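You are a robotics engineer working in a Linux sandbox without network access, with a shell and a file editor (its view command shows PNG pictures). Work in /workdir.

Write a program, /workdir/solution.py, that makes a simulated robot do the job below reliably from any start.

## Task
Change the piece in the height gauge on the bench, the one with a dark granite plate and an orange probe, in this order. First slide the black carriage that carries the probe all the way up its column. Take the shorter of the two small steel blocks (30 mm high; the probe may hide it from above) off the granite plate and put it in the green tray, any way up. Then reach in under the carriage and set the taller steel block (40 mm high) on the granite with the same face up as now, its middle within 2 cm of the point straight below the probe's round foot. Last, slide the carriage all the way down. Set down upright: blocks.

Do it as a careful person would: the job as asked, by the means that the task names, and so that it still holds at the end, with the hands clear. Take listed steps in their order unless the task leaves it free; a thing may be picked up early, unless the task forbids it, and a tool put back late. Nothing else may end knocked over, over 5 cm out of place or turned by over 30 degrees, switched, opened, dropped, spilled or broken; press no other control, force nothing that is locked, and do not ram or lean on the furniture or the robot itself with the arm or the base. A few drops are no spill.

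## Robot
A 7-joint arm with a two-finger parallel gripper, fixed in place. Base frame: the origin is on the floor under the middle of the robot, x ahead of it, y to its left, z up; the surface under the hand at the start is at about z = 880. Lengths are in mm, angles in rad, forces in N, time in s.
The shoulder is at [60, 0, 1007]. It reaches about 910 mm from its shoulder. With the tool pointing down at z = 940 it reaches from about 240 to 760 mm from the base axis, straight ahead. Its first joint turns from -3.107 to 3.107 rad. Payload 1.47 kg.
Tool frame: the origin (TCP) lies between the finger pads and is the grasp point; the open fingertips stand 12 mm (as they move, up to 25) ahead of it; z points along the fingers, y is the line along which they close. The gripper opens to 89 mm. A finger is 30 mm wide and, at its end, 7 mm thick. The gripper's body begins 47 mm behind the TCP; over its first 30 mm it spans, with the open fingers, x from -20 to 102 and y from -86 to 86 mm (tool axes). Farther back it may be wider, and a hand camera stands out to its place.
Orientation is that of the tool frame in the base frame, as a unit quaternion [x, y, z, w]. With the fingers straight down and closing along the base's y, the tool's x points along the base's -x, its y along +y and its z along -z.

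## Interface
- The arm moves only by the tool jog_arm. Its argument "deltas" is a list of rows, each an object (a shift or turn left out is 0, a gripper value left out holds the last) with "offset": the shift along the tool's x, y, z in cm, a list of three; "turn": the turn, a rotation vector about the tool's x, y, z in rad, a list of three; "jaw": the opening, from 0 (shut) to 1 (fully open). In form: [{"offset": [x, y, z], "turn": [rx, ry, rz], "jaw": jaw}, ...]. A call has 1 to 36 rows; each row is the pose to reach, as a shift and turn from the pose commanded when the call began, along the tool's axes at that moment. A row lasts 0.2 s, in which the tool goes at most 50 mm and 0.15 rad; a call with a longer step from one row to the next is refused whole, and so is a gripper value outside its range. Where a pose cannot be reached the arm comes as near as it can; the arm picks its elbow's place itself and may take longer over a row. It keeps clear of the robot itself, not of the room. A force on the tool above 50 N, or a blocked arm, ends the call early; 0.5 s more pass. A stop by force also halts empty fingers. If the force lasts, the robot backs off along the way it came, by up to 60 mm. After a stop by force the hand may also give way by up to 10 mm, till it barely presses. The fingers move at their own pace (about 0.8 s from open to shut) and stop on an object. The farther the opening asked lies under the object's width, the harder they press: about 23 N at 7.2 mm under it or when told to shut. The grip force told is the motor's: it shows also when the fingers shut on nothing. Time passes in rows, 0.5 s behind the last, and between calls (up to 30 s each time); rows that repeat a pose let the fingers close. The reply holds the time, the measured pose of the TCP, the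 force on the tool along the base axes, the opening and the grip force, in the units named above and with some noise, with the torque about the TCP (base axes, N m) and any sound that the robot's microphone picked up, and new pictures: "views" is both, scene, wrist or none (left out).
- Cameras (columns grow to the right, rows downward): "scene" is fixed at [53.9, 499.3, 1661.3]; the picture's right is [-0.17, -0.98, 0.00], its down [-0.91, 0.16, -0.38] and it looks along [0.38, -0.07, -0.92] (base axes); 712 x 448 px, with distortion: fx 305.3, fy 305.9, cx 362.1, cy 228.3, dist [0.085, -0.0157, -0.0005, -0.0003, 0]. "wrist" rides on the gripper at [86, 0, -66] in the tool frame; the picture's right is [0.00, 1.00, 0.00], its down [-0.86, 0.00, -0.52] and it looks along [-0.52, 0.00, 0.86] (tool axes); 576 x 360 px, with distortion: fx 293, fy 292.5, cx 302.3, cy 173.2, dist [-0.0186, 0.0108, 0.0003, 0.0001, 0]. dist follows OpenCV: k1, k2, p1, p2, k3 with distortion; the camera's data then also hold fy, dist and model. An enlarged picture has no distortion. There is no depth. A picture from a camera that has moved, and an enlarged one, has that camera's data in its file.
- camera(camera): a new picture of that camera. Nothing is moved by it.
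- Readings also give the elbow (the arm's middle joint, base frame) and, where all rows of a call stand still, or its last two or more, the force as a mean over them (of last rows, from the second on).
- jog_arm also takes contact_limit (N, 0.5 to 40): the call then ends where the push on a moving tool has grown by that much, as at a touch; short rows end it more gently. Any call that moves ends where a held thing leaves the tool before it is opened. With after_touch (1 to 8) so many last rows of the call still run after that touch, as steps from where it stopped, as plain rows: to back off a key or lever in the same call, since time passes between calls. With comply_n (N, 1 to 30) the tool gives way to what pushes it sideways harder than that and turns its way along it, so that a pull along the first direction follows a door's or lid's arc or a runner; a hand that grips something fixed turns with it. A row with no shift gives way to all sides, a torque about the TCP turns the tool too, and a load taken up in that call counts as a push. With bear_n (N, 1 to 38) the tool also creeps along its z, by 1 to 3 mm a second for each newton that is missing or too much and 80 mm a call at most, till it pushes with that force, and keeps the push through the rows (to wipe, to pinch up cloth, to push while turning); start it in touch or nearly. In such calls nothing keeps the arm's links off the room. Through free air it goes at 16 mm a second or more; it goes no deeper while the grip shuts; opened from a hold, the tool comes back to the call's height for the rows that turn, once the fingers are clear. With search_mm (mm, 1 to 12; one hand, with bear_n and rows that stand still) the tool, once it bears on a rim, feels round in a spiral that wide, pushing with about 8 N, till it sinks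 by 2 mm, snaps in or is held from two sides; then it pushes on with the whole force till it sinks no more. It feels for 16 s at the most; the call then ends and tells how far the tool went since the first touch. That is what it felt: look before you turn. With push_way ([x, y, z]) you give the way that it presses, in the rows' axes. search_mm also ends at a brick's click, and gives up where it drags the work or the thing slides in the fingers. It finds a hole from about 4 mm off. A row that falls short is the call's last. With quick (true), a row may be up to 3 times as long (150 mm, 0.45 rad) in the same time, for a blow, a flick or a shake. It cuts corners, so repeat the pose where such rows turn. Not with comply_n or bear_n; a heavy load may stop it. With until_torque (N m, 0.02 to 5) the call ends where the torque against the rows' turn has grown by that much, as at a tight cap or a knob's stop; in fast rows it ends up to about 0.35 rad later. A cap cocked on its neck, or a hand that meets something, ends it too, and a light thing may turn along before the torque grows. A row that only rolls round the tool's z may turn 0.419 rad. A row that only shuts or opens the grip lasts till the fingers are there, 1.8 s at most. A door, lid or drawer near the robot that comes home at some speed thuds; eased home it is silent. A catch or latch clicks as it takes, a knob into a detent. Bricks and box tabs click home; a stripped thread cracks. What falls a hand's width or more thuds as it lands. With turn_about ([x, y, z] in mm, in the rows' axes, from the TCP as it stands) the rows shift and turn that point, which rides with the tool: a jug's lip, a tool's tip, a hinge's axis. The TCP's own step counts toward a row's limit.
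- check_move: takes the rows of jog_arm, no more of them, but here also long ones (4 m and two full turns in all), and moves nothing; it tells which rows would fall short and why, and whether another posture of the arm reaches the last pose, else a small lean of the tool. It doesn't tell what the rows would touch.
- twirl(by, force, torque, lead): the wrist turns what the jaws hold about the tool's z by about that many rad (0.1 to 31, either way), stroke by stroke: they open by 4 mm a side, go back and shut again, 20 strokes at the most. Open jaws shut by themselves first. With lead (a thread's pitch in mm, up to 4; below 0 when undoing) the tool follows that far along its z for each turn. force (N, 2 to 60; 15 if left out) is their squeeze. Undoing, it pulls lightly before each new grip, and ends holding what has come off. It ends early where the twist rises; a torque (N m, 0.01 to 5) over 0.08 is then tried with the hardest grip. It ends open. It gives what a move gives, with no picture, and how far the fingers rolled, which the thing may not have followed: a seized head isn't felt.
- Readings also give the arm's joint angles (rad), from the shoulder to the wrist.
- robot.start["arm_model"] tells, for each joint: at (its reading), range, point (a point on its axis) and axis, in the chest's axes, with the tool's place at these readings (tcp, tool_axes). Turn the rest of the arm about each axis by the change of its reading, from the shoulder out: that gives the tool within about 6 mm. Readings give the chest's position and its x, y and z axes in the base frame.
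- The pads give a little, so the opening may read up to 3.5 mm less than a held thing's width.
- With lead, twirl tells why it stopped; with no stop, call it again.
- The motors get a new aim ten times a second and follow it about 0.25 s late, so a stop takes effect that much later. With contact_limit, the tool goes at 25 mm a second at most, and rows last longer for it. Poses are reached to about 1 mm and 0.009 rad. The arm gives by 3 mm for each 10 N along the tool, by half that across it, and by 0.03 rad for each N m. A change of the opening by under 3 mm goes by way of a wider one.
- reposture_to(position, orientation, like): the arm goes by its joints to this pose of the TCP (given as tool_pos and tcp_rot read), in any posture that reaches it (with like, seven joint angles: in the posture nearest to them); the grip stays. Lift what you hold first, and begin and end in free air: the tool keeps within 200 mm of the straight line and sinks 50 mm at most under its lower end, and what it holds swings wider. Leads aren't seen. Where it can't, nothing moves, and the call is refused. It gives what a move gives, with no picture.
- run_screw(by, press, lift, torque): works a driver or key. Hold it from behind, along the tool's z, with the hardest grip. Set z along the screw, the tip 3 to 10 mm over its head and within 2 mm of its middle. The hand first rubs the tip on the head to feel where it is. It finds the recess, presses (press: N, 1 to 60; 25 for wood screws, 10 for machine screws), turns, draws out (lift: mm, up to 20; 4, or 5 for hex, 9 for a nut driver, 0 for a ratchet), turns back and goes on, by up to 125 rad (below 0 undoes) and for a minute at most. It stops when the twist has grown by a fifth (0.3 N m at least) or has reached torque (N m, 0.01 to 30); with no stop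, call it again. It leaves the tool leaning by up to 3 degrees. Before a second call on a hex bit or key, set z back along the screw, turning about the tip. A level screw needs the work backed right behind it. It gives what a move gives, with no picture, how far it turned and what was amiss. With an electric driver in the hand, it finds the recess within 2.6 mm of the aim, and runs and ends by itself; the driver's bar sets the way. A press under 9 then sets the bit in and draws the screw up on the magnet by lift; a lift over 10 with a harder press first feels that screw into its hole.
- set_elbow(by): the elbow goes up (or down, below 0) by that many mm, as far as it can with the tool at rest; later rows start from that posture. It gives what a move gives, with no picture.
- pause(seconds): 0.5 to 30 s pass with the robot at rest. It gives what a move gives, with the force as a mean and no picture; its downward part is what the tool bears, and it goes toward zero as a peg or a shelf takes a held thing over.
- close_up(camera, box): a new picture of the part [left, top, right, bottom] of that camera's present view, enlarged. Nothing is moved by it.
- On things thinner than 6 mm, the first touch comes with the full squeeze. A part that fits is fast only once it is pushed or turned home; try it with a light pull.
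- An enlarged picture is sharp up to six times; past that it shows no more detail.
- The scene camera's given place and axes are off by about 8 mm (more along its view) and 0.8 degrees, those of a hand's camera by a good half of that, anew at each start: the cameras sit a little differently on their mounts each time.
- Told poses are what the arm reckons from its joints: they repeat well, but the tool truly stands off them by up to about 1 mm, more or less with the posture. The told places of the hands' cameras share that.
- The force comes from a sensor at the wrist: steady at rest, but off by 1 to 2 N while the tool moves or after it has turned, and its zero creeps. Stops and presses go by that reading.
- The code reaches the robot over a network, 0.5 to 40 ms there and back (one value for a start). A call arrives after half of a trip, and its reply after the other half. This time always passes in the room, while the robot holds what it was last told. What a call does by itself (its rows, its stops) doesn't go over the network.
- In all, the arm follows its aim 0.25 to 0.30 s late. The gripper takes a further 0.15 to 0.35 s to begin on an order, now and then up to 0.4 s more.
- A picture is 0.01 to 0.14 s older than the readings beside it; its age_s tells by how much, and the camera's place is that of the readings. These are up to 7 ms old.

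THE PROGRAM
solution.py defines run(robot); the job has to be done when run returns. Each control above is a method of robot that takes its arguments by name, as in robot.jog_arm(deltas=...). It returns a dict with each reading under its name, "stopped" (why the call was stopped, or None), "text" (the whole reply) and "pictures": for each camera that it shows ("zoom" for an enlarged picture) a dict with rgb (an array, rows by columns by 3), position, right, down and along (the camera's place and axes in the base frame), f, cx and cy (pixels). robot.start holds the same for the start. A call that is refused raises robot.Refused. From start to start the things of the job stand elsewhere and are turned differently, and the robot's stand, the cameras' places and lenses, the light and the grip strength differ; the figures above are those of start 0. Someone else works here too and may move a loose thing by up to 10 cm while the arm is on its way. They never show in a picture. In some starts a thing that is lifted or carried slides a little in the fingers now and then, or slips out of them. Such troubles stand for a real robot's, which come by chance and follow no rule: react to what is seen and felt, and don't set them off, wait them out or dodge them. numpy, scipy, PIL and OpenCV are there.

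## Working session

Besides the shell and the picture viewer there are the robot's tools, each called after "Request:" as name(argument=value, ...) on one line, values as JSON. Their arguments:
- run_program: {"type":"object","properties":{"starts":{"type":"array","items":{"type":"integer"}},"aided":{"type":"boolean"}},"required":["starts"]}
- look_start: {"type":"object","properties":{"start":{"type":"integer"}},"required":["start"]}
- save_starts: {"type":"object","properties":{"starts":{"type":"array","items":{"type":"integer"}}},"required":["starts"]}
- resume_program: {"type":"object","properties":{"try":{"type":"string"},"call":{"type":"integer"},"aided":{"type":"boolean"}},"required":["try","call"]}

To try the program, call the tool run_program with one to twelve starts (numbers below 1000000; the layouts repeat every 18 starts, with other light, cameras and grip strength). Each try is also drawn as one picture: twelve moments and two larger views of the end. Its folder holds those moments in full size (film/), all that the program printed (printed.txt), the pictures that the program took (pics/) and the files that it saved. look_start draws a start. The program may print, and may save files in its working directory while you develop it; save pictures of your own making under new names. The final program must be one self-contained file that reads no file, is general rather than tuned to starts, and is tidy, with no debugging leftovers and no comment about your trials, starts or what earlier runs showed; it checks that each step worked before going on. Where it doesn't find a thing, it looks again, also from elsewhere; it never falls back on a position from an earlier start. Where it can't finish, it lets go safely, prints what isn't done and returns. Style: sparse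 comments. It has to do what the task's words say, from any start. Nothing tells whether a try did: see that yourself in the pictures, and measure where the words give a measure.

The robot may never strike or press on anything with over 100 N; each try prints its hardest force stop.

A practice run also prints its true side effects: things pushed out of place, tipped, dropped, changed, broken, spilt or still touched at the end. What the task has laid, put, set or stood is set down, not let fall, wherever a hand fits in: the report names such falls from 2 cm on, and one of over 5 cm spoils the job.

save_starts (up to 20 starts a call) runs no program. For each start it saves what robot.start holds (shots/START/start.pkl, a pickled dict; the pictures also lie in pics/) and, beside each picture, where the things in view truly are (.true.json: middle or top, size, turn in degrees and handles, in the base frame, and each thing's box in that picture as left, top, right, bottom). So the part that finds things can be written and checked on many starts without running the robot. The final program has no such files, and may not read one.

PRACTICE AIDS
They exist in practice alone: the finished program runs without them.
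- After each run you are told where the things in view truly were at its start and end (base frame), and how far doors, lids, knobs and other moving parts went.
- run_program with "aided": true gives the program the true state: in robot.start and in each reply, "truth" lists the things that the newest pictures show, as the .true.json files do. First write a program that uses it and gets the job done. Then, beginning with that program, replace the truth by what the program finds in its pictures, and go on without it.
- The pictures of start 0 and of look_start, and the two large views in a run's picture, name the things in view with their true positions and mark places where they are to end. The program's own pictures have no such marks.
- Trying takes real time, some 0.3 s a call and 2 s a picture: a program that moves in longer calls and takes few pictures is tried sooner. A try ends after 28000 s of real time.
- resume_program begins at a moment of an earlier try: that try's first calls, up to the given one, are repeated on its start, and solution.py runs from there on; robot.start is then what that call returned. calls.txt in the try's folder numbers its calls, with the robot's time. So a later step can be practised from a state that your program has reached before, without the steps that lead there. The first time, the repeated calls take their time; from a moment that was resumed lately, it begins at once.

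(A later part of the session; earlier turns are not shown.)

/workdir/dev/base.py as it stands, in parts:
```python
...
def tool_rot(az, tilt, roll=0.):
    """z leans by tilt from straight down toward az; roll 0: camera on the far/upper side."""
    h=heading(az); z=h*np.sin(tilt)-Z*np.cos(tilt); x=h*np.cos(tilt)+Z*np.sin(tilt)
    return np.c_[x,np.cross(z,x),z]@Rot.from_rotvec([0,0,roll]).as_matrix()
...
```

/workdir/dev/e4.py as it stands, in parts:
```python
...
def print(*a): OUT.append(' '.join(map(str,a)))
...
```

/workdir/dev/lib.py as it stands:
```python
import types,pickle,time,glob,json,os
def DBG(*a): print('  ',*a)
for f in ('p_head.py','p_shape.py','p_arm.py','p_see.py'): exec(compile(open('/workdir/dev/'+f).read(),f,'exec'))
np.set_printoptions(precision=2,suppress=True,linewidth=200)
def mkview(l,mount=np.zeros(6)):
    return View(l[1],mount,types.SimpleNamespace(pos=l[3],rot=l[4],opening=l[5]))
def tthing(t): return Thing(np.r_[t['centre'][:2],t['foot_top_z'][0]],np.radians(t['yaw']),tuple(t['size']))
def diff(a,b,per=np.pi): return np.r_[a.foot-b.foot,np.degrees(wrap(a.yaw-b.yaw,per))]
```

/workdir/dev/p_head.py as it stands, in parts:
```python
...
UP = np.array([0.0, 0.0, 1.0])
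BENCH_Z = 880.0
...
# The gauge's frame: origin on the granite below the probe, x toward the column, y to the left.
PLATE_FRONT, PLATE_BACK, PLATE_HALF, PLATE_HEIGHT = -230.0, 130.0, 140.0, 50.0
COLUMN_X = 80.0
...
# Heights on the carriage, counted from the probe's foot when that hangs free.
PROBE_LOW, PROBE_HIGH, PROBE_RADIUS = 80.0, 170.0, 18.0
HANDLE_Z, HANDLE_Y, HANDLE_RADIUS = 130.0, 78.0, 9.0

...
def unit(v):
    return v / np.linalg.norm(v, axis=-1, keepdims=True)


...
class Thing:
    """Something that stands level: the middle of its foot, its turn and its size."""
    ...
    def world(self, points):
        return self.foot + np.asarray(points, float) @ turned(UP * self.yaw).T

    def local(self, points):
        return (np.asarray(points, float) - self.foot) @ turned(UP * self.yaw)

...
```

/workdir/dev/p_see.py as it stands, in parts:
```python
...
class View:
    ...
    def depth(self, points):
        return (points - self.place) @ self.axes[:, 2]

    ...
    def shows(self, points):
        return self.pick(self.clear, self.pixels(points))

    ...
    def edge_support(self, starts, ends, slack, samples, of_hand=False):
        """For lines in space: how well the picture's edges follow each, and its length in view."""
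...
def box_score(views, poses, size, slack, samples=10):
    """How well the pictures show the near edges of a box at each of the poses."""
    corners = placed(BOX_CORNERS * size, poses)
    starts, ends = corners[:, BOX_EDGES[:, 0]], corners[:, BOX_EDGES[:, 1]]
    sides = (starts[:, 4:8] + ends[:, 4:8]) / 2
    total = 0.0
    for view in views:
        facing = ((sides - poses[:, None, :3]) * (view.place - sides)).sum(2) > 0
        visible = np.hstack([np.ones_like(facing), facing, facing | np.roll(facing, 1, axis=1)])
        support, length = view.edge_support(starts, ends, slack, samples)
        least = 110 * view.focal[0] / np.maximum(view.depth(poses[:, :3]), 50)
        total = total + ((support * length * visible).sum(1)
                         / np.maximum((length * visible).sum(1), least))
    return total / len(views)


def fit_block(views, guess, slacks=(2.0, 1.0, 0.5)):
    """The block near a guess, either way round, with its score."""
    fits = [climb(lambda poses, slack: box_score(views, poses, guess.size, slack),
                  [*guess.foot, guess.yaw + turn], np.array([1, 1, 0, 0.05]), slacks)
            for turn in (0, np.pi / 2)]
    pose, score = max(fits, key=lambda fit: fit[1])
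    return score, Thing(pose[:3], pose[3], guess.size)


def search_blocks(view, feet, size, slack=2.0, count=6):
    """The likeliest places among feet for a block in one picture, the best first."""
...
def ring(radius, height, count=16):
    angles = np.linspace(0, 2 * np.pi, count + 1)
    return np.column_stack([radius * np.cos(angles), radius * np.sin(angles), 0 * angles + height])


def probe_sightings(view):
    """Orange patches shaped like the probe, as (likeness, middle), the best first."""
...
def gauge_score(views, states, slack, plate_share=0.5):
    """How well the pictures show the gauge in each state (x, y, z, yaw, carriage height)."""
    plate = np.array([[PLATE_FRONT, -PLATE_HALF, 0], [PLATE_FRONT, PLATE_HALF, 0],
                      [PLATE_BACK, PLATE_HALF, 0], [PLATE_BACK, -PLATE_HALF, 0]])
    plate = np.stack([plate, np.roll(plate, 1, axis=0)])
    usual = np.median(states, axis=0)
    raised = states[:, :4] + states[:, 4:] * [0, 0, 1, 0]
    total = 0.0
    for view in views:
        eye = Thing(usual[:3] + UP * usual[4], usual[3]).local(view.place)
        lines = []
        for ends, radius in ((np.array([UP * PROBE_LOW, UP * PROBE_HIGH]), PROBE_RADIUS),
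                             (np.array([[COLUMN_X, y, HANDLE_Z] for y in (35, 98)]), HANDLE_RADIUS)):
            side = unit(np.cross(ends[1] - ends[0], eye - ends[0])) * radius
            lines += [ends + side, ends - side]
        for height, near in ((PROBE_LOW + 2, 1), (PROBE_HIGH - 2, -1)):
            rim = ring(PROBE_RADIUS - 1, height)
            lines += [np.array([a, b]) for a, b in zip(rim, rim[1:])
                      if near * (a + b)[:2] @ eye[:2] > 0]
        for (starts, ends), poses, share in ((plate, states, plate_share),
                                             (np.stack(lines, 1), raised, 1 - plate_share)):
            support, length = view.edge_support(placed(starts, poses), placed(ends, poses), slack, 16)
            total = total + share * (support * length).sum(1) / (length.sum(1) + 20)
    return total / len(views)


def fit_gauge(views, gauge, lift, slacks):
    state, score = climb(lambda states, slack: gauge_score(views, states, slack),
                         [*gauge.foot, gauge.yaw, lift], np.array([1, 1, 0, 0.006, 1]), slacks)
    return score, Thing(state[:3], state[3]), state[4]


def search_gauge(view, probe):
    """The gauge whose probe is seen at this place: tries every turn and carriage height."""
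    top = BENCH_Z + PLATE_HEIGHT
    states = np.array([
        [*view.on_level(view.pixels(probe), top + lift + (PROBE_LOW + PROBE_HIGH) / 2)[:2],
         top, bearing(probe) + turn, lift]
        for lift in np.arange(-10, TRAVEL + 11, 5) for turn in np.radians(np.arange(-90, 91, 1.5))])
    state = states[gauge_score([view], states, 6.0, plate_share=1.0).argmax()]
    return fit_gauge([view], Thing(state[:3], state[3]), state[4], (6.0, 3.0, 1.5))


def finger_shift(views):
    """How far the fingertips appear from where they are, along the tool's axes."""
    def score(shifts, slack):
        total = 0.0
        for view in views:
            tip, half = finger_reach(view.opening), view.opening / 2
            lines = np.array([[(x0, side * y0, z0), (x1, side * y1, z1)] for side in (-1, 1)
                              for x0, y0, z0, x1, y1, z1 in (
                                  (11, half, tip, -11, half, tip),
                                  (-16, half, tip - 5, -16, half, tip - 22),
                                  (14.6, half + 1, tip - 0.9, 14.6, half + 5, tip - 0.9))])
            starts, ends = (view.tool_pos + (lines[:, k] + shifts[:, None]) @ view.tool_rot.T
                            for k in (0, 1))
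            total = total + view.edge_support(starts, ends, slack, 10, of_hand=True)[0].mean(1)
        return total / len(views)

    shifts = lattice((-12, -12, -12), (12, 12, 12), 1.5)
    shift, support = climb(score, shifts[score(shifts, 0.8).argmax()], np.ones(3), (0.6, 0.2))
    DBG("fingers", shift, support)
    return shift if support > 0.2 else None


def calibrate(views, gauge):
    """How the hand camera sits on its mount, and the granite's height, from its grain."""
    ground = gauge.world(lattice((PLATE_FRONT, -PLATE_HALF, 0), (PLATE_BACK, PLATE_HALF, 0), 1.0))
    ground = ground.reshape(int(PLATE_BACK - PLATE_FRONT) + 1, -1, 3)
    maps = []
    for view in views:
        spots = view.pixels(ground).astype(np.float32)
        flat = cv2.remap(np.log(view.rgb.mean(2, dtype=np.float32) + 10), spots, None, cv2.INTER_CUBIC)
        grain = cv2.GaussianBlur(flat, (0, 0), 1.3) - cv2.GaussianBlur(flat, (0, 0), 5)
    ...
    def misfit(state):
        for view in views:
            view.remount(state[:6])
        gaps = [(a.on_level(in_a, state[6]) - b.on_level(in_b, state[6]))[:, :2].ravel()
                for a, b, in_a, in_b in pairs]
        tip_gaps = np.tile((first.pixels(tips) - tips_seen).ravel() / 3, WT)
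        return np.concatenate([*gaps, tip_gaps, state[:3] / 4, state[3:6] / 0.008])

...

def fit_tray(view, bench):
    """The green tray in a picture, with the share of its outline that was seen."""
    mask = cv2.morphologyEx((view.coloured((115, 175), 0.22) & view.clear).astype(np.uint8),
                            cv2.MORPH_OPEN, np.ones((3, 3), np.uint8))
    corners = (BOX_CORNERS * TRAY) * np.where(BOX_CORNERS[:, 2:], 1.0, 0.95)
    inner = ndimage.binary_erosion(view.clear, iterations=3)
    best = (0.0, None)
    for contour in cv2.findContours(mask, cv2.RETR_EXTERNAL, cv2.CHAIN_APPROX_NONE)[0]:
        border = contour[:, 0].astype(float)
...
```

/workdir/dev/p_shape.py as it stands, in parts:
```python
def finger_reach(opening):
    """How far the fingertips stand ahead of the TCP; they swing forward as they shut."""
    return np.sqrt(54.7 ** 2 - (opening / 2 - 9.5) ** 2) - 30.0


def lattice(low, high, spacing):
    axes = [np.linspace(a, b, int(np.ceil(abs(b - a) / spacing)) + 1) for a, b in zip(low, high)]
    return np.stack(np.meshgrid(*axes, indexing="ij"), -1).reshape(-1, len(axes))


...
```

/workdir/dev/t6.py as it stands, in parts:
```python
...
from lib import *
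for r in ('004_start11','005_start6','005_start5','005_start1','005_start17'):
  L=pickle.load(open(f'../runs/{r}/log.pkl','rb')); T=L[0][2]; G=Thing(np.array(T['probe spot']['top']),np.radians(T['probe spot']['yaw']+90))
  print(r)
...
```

```bash
cd /workdir/dev; cat > t7.py <<'EOF'
import lib,inspect
from lib import *
src=open('p_see.py').read(); a=src.index('def calibrate'); b=src.index('def fit_tray')
exec(src[a:b].replace('def calibrate','def oracle').replace('tip_gaps, state[:3] / 4','np.full(200,state[6]-930), state[:3] / 8').replace('WT','1'))
lib.DBG=lambda *a:None
D=[]
for r in ('004_start11','005_start6','005_start5','005_start1','005_start17'):
    L=pickle.load(open(f'../runs/{r}/log.pkl','rb')); T=L[0][2]; G=Thing(np.array(T['probe spot']['top']),np.radians(T['probe spot']['yaw']+90))
    V=[mkview(l) for l in L if l[0] in 'L A R B C h0 s2 short1 t3 D0'.split()]
    m,z=oracle(V,G); pickle.dump((m,z),open(f'../runs/{r}/orc.pkl','wb'))
    D.append((G,[mkview(l,m) for l in L[:4]],[mkview(l,m) for l in L if l[5]>88 and l[0][-1]!='z']))
def scan(name,fn,rng,fing=False):
    out=[]
    for G,V,W in D:
        tot=0
        for v in (W if fing else V):
            Ls=np.array([fn(x,G.local(v.place)) for x in rng],float)
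            P=v.tool_pos+Ls@v.tool_rot.T if fing else G.world(Ls)
            s,l=v.edge_support(P[:,:,0],P[:,:,1],0.1,16,of_hand=fing); tot=tot+(s*l).sum(1)/(l.sum(1)+5)
        out.append(rng[tot.argmax()])
    print(name,np.array(out),np.mean(out).round(2))
r=np.arange(-5,5,.1)
for s in (-1,1):
    scan('tipedge half',lambda x,e:[[(11,s*x,12),(-11,s*x,12)]],44.4+r/2,1)
    scan('faredge half',lambda x,e:[[(-16,s*x,7),(-16,s*x,-10)]],44.4+r/2,1)
    scan('nearedge half',lambda x,e:[[(16,s*x,7),(16,s*x,-20)]],44.4+r/3,1)
    scan('top z',lambda x,e:[[(14.6,s*46,x),(14.6,s*50,x)]],11+r,1)
scan('front',lambda x,e:[[(x,-130,0),(x,130,0)]],-230+r)
scan('back',lambda x,e:[[(x,-130,0),(x,130,0)]],130+r)
scan('left',lambda x,e:[[(-220,x,0),(120,x,0)]],140+r)
scan('right',lambda x,e:[[(-220,x,0),(120,x,0)]],-140+r)
def arc(rad,h,near,e): R=ring(rad,h); return [[a,b] for a,b in zip(R,R[1:]) if near*unit((a+b)[:2])@unit(e[:2])>.5]
scan('low',lambda x,e:arc(17,50+x,1,e),80+r*2)
scan('high',lambda x,e:arc(17,50+x,-1,e),168+r*2)
def side(ends,rad,e): ends=np.array(ends,float); return [ends+unit(np.cross(ends[1]-ends[0],e-ends[0]))*rad]
for s in(-1,1):
    scan('rad',lambda x,e:side([[0,0,135],[0,0,210]],s*x,e),18+r)
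    scan('hrad',lambda x,e:side([[80,35,180],[80,95,180]],s*x,e),9+r)
EOF
python3 t7.py
```

```text
   calib [72, 74, 52, 57, 71, 35, 55, 95, 38, 49, 63, 53, 31, 25, 37, 67, 51, 25, 44, 33, 9, 56, 40, 49, 37, 32] [-2.21  5.16  6.37] [-0.03  0.38  0.01] 929.8307432585173 0.3054465186977282
   calib [95, 107, 33, 73, 60, 26, 59, 30, 89, 47, 62, 56, 27, 55, 37, 57, 79, 50, 27, 51, 51, 44, 14, 12, 50, 17, 14, 58, 23, 60, 13, 21, 8] [ 0.73 -1.81  5.1 ] [-0.17 -0.11 -0.24] 930.3406957105989 0.47060640170229817
   calib [94, 108, 63, 89, 70, 35, 47, 52, 101, 51, 64, 65, 28, 54, 36, 41, 78, 75, 33, 55, 30, 49, 15, 48, 36, 18, 49, 30, 47, 17, 18] [0.58 0.08 0.59] [-0.15 -0.2  -0.79] 930.5039616899628 0.3221458833091049
   calib [86, 106, 59, 77, 66, 40, 42, 50, 101, 47, 56, 74, 55, 57, 38, 37, 71, 65, 46, 53, 27, 49, 39, 10, 53, 41, 13, 11, 55, 33, 44, 40, 32] [ 3.6   0.7  -1.92] [-0.1  -0.06 -0.32] 930.2178241064336 0.29198722525507037
   calib [94, 95, 59, 78, 36, 46, 45, 46, 105, 44, 18, 43, 48, 47, 34, 34, 60, 33, 44, 50, 28, 36, 25, 13, 46, 21, 9, 10, 30, 12, 19, 24, 21, 8] [  1.48   9.37 -10.41] [0.03 0.03 0.69] 930.0830445656283 0.3923062290123198
tipedge half [44.6  45.3  45.65 44.6  46.25] 45.28
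faredge half [44.9  45.5  45.05 43.9  46.  ] 45.07
nearedge half [45.53 44.53 45.43 43.93 43.77] 44.64
top z [11.9 10.4 10.4  9.3  9.9] 10.38
tipedge half [46.05 45.   46.45 46.25 46.25] 46.0
faredge half [46.4  45.6  46.05 45.35 44.45] 45.57
nearedge half [44.67 45.93 46.03 45.13 45.4 ] 45.43
top z [11.9 12.1 10.5  9.3  9.9] 10.74
front [-228.1 -226.2 -228.6 -227.7 -228.1] -227.74
back [134.9 131.8 134.9 134.9 134.9] 134.28
left [138.7 135.4 136.6 135.4 139.3] 137.08
right [-137.9 -141.2 -140.  -140.5 -137.1] -139.34
low [77.4 80.2 78.6 78.6 77.8] 78.52
high [169.  170.8 170.6 169.4 169. ] 169.76
rad [19.3 16.7 17.1 16.6 19.8] 17.9
hrad [8.5 6.6 7.6 8.6 8.3] 7.92
rad [17.  19.4 19.1 19.6 16.7] 18.36
hrad [8.8 4.5 4.  8.4 8.5] 6.84
```

```bash
cd /workdir/dev; sed -i "/^for s in (-1,1):/,\$d" t7.py; cat >> t7.py <<'EOF'
scan('back',lambda x,e:[[(x,-130,0),(x,130,0)]],138+2*r)
scan('hend',lambda x,e:[[(80,x,175),(80,x,185)]],100+2*r)
EOF
python3 t7.py | tail -2
```

```text
back [137.2 140.4 137.4 136.6 137.2] 137.76
hend [102.8  99.  100.   99.6 103.4] 100.96
```

```bash
cd /workdir/dev; python3 - <<'EOF'
s=open('p_head.py').read()
s=s.replace("-230.0, 130.0, 140.0, 50.0","-230.0, 140.0, 140.0, 50.0").replace("80.0, 170.0, 18.0","78.0, 170.0, 18.0").replace("130.0, 78.0, 9.0","130.0, 78.0, 8.0")
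open('p_head.py','w').write(s)
s=open('p_see.py').read()
s=s.replace("plate = np.stack([plate, np.roll(plate, 1, axis=0)])","plate -= 2 * np.sign(plate)  # the chamfer\n    plate = np.stack([plate, np.roll(plate, 1, axis=0)])")
s=s.replace("((PROBE_LOW + 2, 1), (PROBE_HIGH - 2, -1))","((PROBE_LOW, 1), (PROBE_HIGH, -1))")
s=s.replace("tip, half = finger_reach(view.opening), view.opening / 2\n","tip, half = finger_reach(view.opening), view.opening / 2 + 1\n").replace("tip - 0.9","tip - 1.3").replace("WT","20")
a=s.index("def search_gauge"); b=s.index("def finger_shift")
s=s[:a]+'''def search_gauge(views, near):
    """The gauge whose probe stands about here, with its score and its carriage's height."""
    across, aims = [], []
    for view in views:
        for _, middle in probe_sightings(view):
            if np.linalg.norm(middle - near) < 150:
                ray = unit(middle - view.place)
                across.append(np.eye(3) - np.outer(ray, ray))
                aims.append(across[-1] @ view.place)
                break
    if len(across) < 2:
        return 0.0, None, None
    probe = np.linalg.solve(sum(across), sum(aims))
    foot = np.r_[probe[:2], BENCH_Z + PLATE_HEIGHT]
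    lift = probe[2] - foot[2] - (PROBE_LOW + PROBE_HIGH) / 2
    states = np.array([[*foot, yaw, lift] for yaw in np.radians(np.arange(-180, 180))])
    yaw = states[gauge_score(views, states, 8.0, plate_share=1.0).argmax(), 3]
    return fit_gauge(views, Thing(foot, yaw), lift, (8.0,))


'''+s[b:]
open('p_see.py','w').write(s)
EOF
cat > t8.py <<'EOF'
import lib
from lib import *
for r in ('004_start11','005_start6','005_start5','005_start1','005_start17'):
    L=pickle.load(open(f'../runs/{r}/log.pkl','rb')); T=L[0][2]; G=Thing(np.array(T['probe spot']['top']),np.radians(T['probe spot']['yaw']+90))
    V=[mkview(l) for l in L[:3]]
    sc,g,lift=search_gauge(V,G.foot+UP*170); print(r,round(sc,2),diff(g,G),round(lift,1))
    m,z=calibrate(V,g); sc,g2,l2=fit_gauge(V,Thing(np.r_[g.foot[:2],z],g.yaw),lift,(6,3,1.5)); print('    gauge',round(sc,2),diff(g2,G),round(l2,1))
    for l in L:
        if l[0] in('h0','h3'):
            v=mkview(l,m); lifts=np.arange(-10,100,.5); s=gauge_score([v],np.array([[*g2.foot,g2.yaw,x] for x in lifts]),2,0); print('     ',l[0],lifts[s.argmax()],s.max().round(2),s[abs(lifts-lifts[s.argmax()])>8].max().round(2),90-l[2]['probe carriage']['now'],end='')
    print()
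    for l in L:
        n={'s2':'short','D0':'tall','D1':'tall','tall1':'tall','t3':'tall','intray':'short','t5':'tall'}.get(l[0])
        if n and not (r.endswith('17') and l[0] in('intray','t5')):
            B=tthing(l[2][n]); v=mkview(l,m); t=time.time(); R=400 if l[0][0]=='D' else 120
            feet=lattice((-R,-R,0),(R,R,0),4)+B.foot+[1.5,2,z-930]
            F=search_blocks(v,feet,B.size)
            print('      ',l[0],bool(v.shows(B.middle)),[(round(float(sc),2),diff(b,B)[[0,1,3]].round(1).tolist()) for sc,b in F[:3]],round(time.time()-t,1))
EOF
python3 t8.py
```

```text
004_start11 0.6 [3.27 1.63 0.   0.08] 50.7
   fingers [ 8.87  1.97 -3.  ] 0.5192396247552501
   calib [71, 71, 99] [-2.69  6.35  7.67] [ 0.08  0.43 -0.12] 929.7776180380871 0.1979048694002472
    gauge 0.56 [-0.23  1.13 -0.22  0.26] 48.7
      h0 49.5 0.49 0.31 50.0      h3 89.5 0.46 0.26 90.0      h0 89.5 0.46 0.29 90.0      h3 0.0 0.58 0.38 0.0
       s2 True [(0.42, [1.2, 0.7, -1.2]), (0.29, [97.8, 49.3, -4.1]), (0.28, [115.8, -37.7, -15.1])] 0.2
       intray True [(0.69, [-0.5, 0.0, 0.4]), (0.69, [-0.5, 0.0, 0.3]), (0.39, [115.5, 59.7, 0.0])] 0.2
       tall1 True [(0.56, [-0.2, 0.7, 1.0]), (0.35, [-89.2, 75.0, -22.0]), (0.32, [-104.8, 77.0, -22.4])] 0.2
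       t3 True [(0.62, [-0.8, 1.0, -0.1]), (0.29, [-18.2, 8.0, 0.9]), (0.26, [-108.5, 32.7, 23.0])] 0.2
       t5 True [(0.38, [1.2, 0.7, -0.1]), (0.36, [-117.5, -129.7, 17.2]), (0.28, [-91.5, 98.3, -63.9])] 0.2
005_start6 0.62 [-3.22 -2.21  0.    0.  ] 55.3
   fingers [ 2.03 -0.13 -4.3 ] 0.43008743127187093
   calib [108, 120, 96] [ 0.25 -0.54  4.8 ] [-0.06 -0.03 -0.44] 931.6226763848407 0.2719113261798327
    gauge 0.57 [-0.72 -2.21  1.62  0.17] 49.3
      h0 48.5 0.51 0.36 50.0      h3 89.5 0.5 0.28 90.0      h0 88.5 0.5 0.33 90.0      h3 -1.0 0.59 0.39 0.0
       s2 True [(0.42, [-0.2, 0.0, 1.0]), (0.36, [29.5, -124.0, -74.9]), (0.28, [9.8, -35.3, 0.7])] 0.2
       intray True [(0.66, [0.8, -1.3, 0.0]), (0.46, [-1.8, -4.0, -89.0]), (0.24, [123.8, 19.0, 39.8])] 0.2
       D0 False [(0.59, [263.8, 334.3, 16.0]), (0.35, [262.8, 344.0, 13.1]), (0.34, [395.8, 139.7, 55.4])] 0.4
       D1 True [(0.65, [0.2, -0.7, -1.8]), (0.48, [53.2, 284.0, -79.5]), (0.46, [-1.8, -10.7, -0.8])] 0.7
       tall1 True [(0.52, [-0.2, -1.7, 1.1]), (0.4, [-2.8, -0.3, -88.5]), (0.26, [45.2, -118.7, -32.0])] 0.2
       t3 True [(0.6, [-0.2, -1.3, 0.1]), (0.28, [-1.5, 19.3, -0.9]), (0.26, [-4.2, 30.0, -89.2])] 0.2
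       t5 True [(0.54, [97.5, 118.3, 40.9]), (0.54, [97.5, 118.3, 40.9]), (0.48, [122.5, 97.0, -49.1])] 0.2
005_start5 0.66 [ 0.72 -2.62  0.   -1.  ] 49.7
   fingers [ 0.7  -0.33 -1.7 ] 0.5275233035286268
   calib [95, 117, 105] [0.39 0.12 2.18] [-0.15 -0.17 -0.87] 930.7887600044884 0.19939448923972236
    gauge 0.57 [ 0.72 -1.12  0.79  0.2 ] 48.7
      h0 49.5 0.51 0.36 50.0      h3 89.5 0.49 0.29 90.0      h0 89.5 0.49 0.35 90.0      h3 -0.5 0.58 0.4 0.0
       s2 True [(0.44, [-2.2, -1.7, 0.0]), (0.3, [118.8, 84.7, -48.0]), (0.27, [46.5, 103.3, 58.5])] 0.2
       intray True [(0.75, [0.2, -0.7, 0.0]), (0.75, [0.2, -0.7, -0.3]), (0.47, [-1.5, 2.3, 89.5])] 0.2
       D0 True [(0.61, [-0.5, -0.7, -0.1]), (0.58, [-252.8, 231.0, -61.0]), (0.41, [-306.2, -82.7, 23.0])] 0.6
       D1 True [(0.77, [-249.5, 225.0, -62.0]), (0.64, [-0.5, -1.0, -0.1]), (0.47, [172.8, 115.3, 7.1])] 0.7
       tall1 True [(0.6, [-0.2, -2.7, 0.9]), (0.6, [-0.2, -2.7, 0.9]), (0.27, [9.2, -12.7, -5.8])] 0.2
       t3 True [(0.61, [-0.2, -1.3, 0.3]), (0.32, [59.2, 54.7, -70.1]), (0.28, [-16.5, -7.3, 3.1])] 0.2
       t5 True [(0.45, [-2.2, -2.0, 0.7]), (0.32, [-43.2, -117.0, -61.0]), (0.32, [-54.8, -100.0, 53.0])] 0.2
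005_start1 0.63 [ 1.36 -2.39  0.    0.  ] 47.5
   fingers [-2.23 -3.2   2.6 ] 0.4364254913396306
   calib [92, 117, 106] [ 3.05 -0.66 -3.03] [-0.22  0.02 -0.43] 929.4493924481618 0.1838353259544192
    gauge 0.56 [ 1.86 -0.89 -0.55  0.34] 50.0
      h0 49.5 0.52 0.33 50.0      h3 89.0 0.49 0.27 90.0      h0 89.5 0.51 0.32 90.0      h3 -1.0 0.54 0.36 0.0
       s2 True [(0.43, [0.2, -2.0, -0.1]), (0.31, [112.2, 25.3, 3.3]), (0.3, [107.2, 51.3, 72.1])] 0.2
       intray True [(0.72, [0.5, -0.7, -0.1]), (0.72, [0.5, -0.7, -0.1]), (0.48, [-3.2, -1.0, 89.9])] 0.2
       D0 False [(0.69, [-383.2, 127.7, 31.0]), (0.68, [-388.5, 124.0, 31.0]), (0.65, [-111.5, 263.0, -51.1])] 0.6
       D1 True [(0.54, [-242.5, 167.0, 83.1]), (0.51, [-251.5, 165.0, -6.0]), (0.49, [-270.2, 165.7, -7.9])] 0.8
       tall1 True [(0.52, [2.2, -1.3, 0.7]), (0.27, [-122.2, -80.0, 10.8]), (0.26, [17.2, 0.3, 7.0])] 0.2
       t3 True [(0.63, [2.5, -0.7, 0.0]), (0.3, [114.8, -74.3, 22.1]), (0.27, [-15.8, -8.7, 1.0])] 0.2
       t5 True [(0.35, [-0.5, -2.0, 0.0]), (0.27, [-64.8, 122.3, -51.8]), (0.26, [-0.2, -5.0, 89.8])] 0.2
005_start17 0.53 [3.68 8.25 0.   0.08] 38.4
   fingers [ 2.87 -2.03 13.2 ] 0.452273311217626
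   calib [89, 102, 115] [ 1.79  9.37 -9.63] [0.05 0.04 0.46] 929.6965211500603 0.22229482901782185
    gauge 0.56 [-1.32  1.25 -0.3   0.43] 49.4
      h0 50.5 0.46 0.28 50.0      h3 91.0 0.45 0.24 90.0      h0 0.5 0.64 0.39 0.0      h3 0.5 0.54 0.43 0.0
       s2 True [(0.43, [-2.2, 1.0, 0.4]), (0.27, [96.8, 40.7, 22.9]), (0.27, [86.2, 70.3, 26.3])] 0.2
       D0 True [(0.65, [0.2, 1.7, -0.2]), (0.56, [-376.8, -132.0, 61.0]), (0.56, [-376.8, -132.0, 61.0])] 0.7
       D1 True [(0.64, [-0.5, -1.0, 0.7]), (0.56, [-154.2, 301.0, 67.0]), (0.56, [-154.2, 301.0, 67.0])] 0.7
       tall1 True [(0.57, [-1.2, 0.7, 0.7]), (0.28, [-117.5, -118.7, -46.7]), (0.26, [77.5, 116.0, 64.1])] 0.2
       t3 True [(0.63, [-1.2, 0.0, 0.3]), (0.28, [-17.5, -9.0, -2.2]), (0.25, [-31.5, -16.3, 0.3])] 0.2
```

```bash
cd /workdir/dev; python3 - <<'EOF'
s=open('p_see.py').read()
a=s.index("        least = 110"); b=s.index("def fit_block")
s=s[:a]+'''        length = np.minimum(length * view.depth(poses[:, None, :3]) / view.focal[0], 20) * visible
        support = 1 - np.exp(-KK * np.maximum(support, -0.1))
        total = total + (support * length).sum(1) / np.maximum(length.sum(1), LEAST)
    return total / len(views)


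'''+s[b:]
open('p_see.py','w').write(s)
EOF
cat > t9.py <<'EOF'
import lib
from lib import *
lib.DBG=lambda *a:None
S=[]
for r in ('004_start11','005_start6','005_start5','005_start1','005_start17'):
    L=pickle.load(open(f'../runs/{r}/log.pkl','rb')); T=L[0][2]; G=Thing(np.array(T['probe spot']['top']),np.radians(T['probe spot']['yaw']+90))
    V=[mkview(l) for l in L[:3]]
    m,z=calibrate(V,G)
    for l in L:
        n={'s2':'short','s2z':'short','s3z':'short','h3':'short','short1z':'short','tall1z':'tall','t5z':'tall','D0':'tall','D1':'tall','tall1':'tall','t3':'tall','intray':'short','t5':'tall','t4':'tall'}.get(l[0])
        if n and not (r.endswith('17') and l[0] in('intray','t5','t5z','s3z','short1z')) and l is not L[-1]:
            B=tthing(l[2][n]); v=mkview(l,m); R=400 if l[0][0]=='D' else 110
            feet=lattice((-R,-R,0),(R,R,0),4)+B.foot+[1.5,2,z-930]
            if l[0][0]=='D': feet=feet[np.abs(tthing(l[2]['parts tray']).local(feet)[:,:2]).max(1)>135]
            if v.shows(B.middle): S.append((l[0],v,B,feet))
S.sort(key=lambda s:s[0])
for lib.KK,lib.LEAST in((2,90),(4,90),(7,90)):
    o={}
    for n,v,B,feet in S:
        F=search_blocks(v,feet,B.size,count=8)
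        if n[0]!='D': F=[fit_block([v],b,(.5,)) for _,b in F]
        ok=[np.abs(diff(b,B)[[0,1]]).max()<4 and abs(diff(b,B)[3])<8 for _,b in F]; far=[np.abs(diff(b,B)[[0,1]]).max()>6 for _,b in F]
        o.setdefault(n,[]).append('%.2f/%.2f'%(max([f[0] for f,k in zip(F,ok) if k],default=0),max([f[0] for f,k in zip(F,far) if k],default=0)))
    print(lib.KK,' | '.join(k+' '+' '.join(v) for k,v in o.items()))
EOF
python3 t9.py
```

```text
2 D0 0.66/0.47 0.65/0.66 | D1 0.70/0.48 0.66/0.53 0.52/0.49 0.67/0.59 | h3 0.55/0.52 0.58/0.48 0.52/0.45 0.53/0.48 0.52/0.51 | intray 0.77/0.49 0.73/0.49 0.71/0.51 0.76/0.47 | s2 0.51/0.44 0.55/0.48 0.50/0.45 0.50/0.44 0.51/0.42 | s2z 0.65/0.54 0.62/0.39 0.64/0.38 0.63/0.54 0.66/0.56 | s3z 0.76/0.42 0.00/0.44 0.67/0.56 0.70/0.43 | short1z 0.67/0.39 0.70/0.44 0.70/0.43 0.66/0.40 | t3 0.65/0.40 0.64/0.39 0.63/0.39 0.67/0.40 0.70/0.32 | t4 0.66/0.36 0.67/0.44 0.65/0.39 0.65/0.37 0.60/0.39 | t5 0.59/0.35 0.49/0.54 0.59/0.37 0.55/0.36 | t5z 0.62/0.33 0.55/0.37 0.64/0.39 0.55/0.37 | tall1 0.68/0.43 0.64/0.35 0.67/0.40 0.67/0.34 0.65/0.38 | tall1z 0.69/0.63 0.67/0.35 0.64/0.37 0.73/0.31 0.69/0.38
4 D0 0.87/0.68 0.82/0.71 | D1 0.90/0.64 0.84/0.67 0.73/0.66 0.85/0.74 | h3 0.72/0.63 0.73/0.59 0.71/0.62 0.66/0.61 0.67/0.67 | intray 0.93/0.40 0.88/0.40 0.85/0.45 0.93/0.59 | s2 0.69/0.57 0.73/0.54 0.67/0.53 0.68/0.58 0.73/0.58 | s2z 0.86/0.73 0.83/0.54 0.84/0.52 0.84/0.77 0.87/0.78 | s3z 0.94/0.58 0.00/0.56 0.88/0.77 0.90/0.57 | short1z 0.89/0.55 0.90/0.55 0.89/0.57 0.87/0.53 | t3 0.85/0.57 0.84/0.54 0.80/0.58 0.86/0.53 0.88/0.51 | t4 0.86/0.48 0.88/0.64 0.86/0.57 0.85/0.54 0.80/0.55 | t5 0.82/0.54 0.00/0.76 0.80/0.46 0.78/0.56 | t5z 0.85/0.46 0.78/0.51 0.87/0.51 0.79/0.55 | tall1 0.88/0.52 0.84/0.47 0.87/0.56 0.88/0.50 0.84/0.44 | tall1z 0.90/0.80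 0.89/0.48 0.86/0.55 0.93/0.46 0.90/0.48
7 D0 0.96/0.83 0.90/0.79 | D1 0.98/0.70 0.91/0.81 0.87/0.78 0.94/0.86 | h3 0.00/0.73 0.84/0.67 0.85/0.73 0.00/0.68 0.81/0.71 | intray 0.98/0.50 0.95/0.47 0.93/0.60 0.98/0.47 | s2 0.84/0.70 0.85/0.68 0.79/0.72 0.00/0.66 0.88/0.71 | s2z 0.96/0.83 0.94/0.75 0.95/0.67 0.94/0.90 0.95/0.90 | s3z 0.99/0.79 0.97/0.63 0.97/0.90 0.98/0.68 | short1z 0.98/0.70 0.98/0.61 0.97/0.61 0.97/0.69 | t3 0.95/0.74 0.94/0.70 0.91/0.74 0.95/0.70 0.96/0.71 | t4 0.95/0.67 0.97/0.77 0.96/0.71 0.95/0.68 0.89/0.65 | t5 0.94/0.69 0.83/0.90 0.92/0.61 0.91/0.73 | t5z 0.96/0.65 0.91/0.66 0.97/0.85 0.92/0.60 | tall1 0.97/0.64 0.94/0.53 0.96/0.66 0.97/0.62 0.94/0.59 | tall1z 0.98/0.91 0.98/0.58 0.97/0.70 0.99/0.60 0.98/0.57
```

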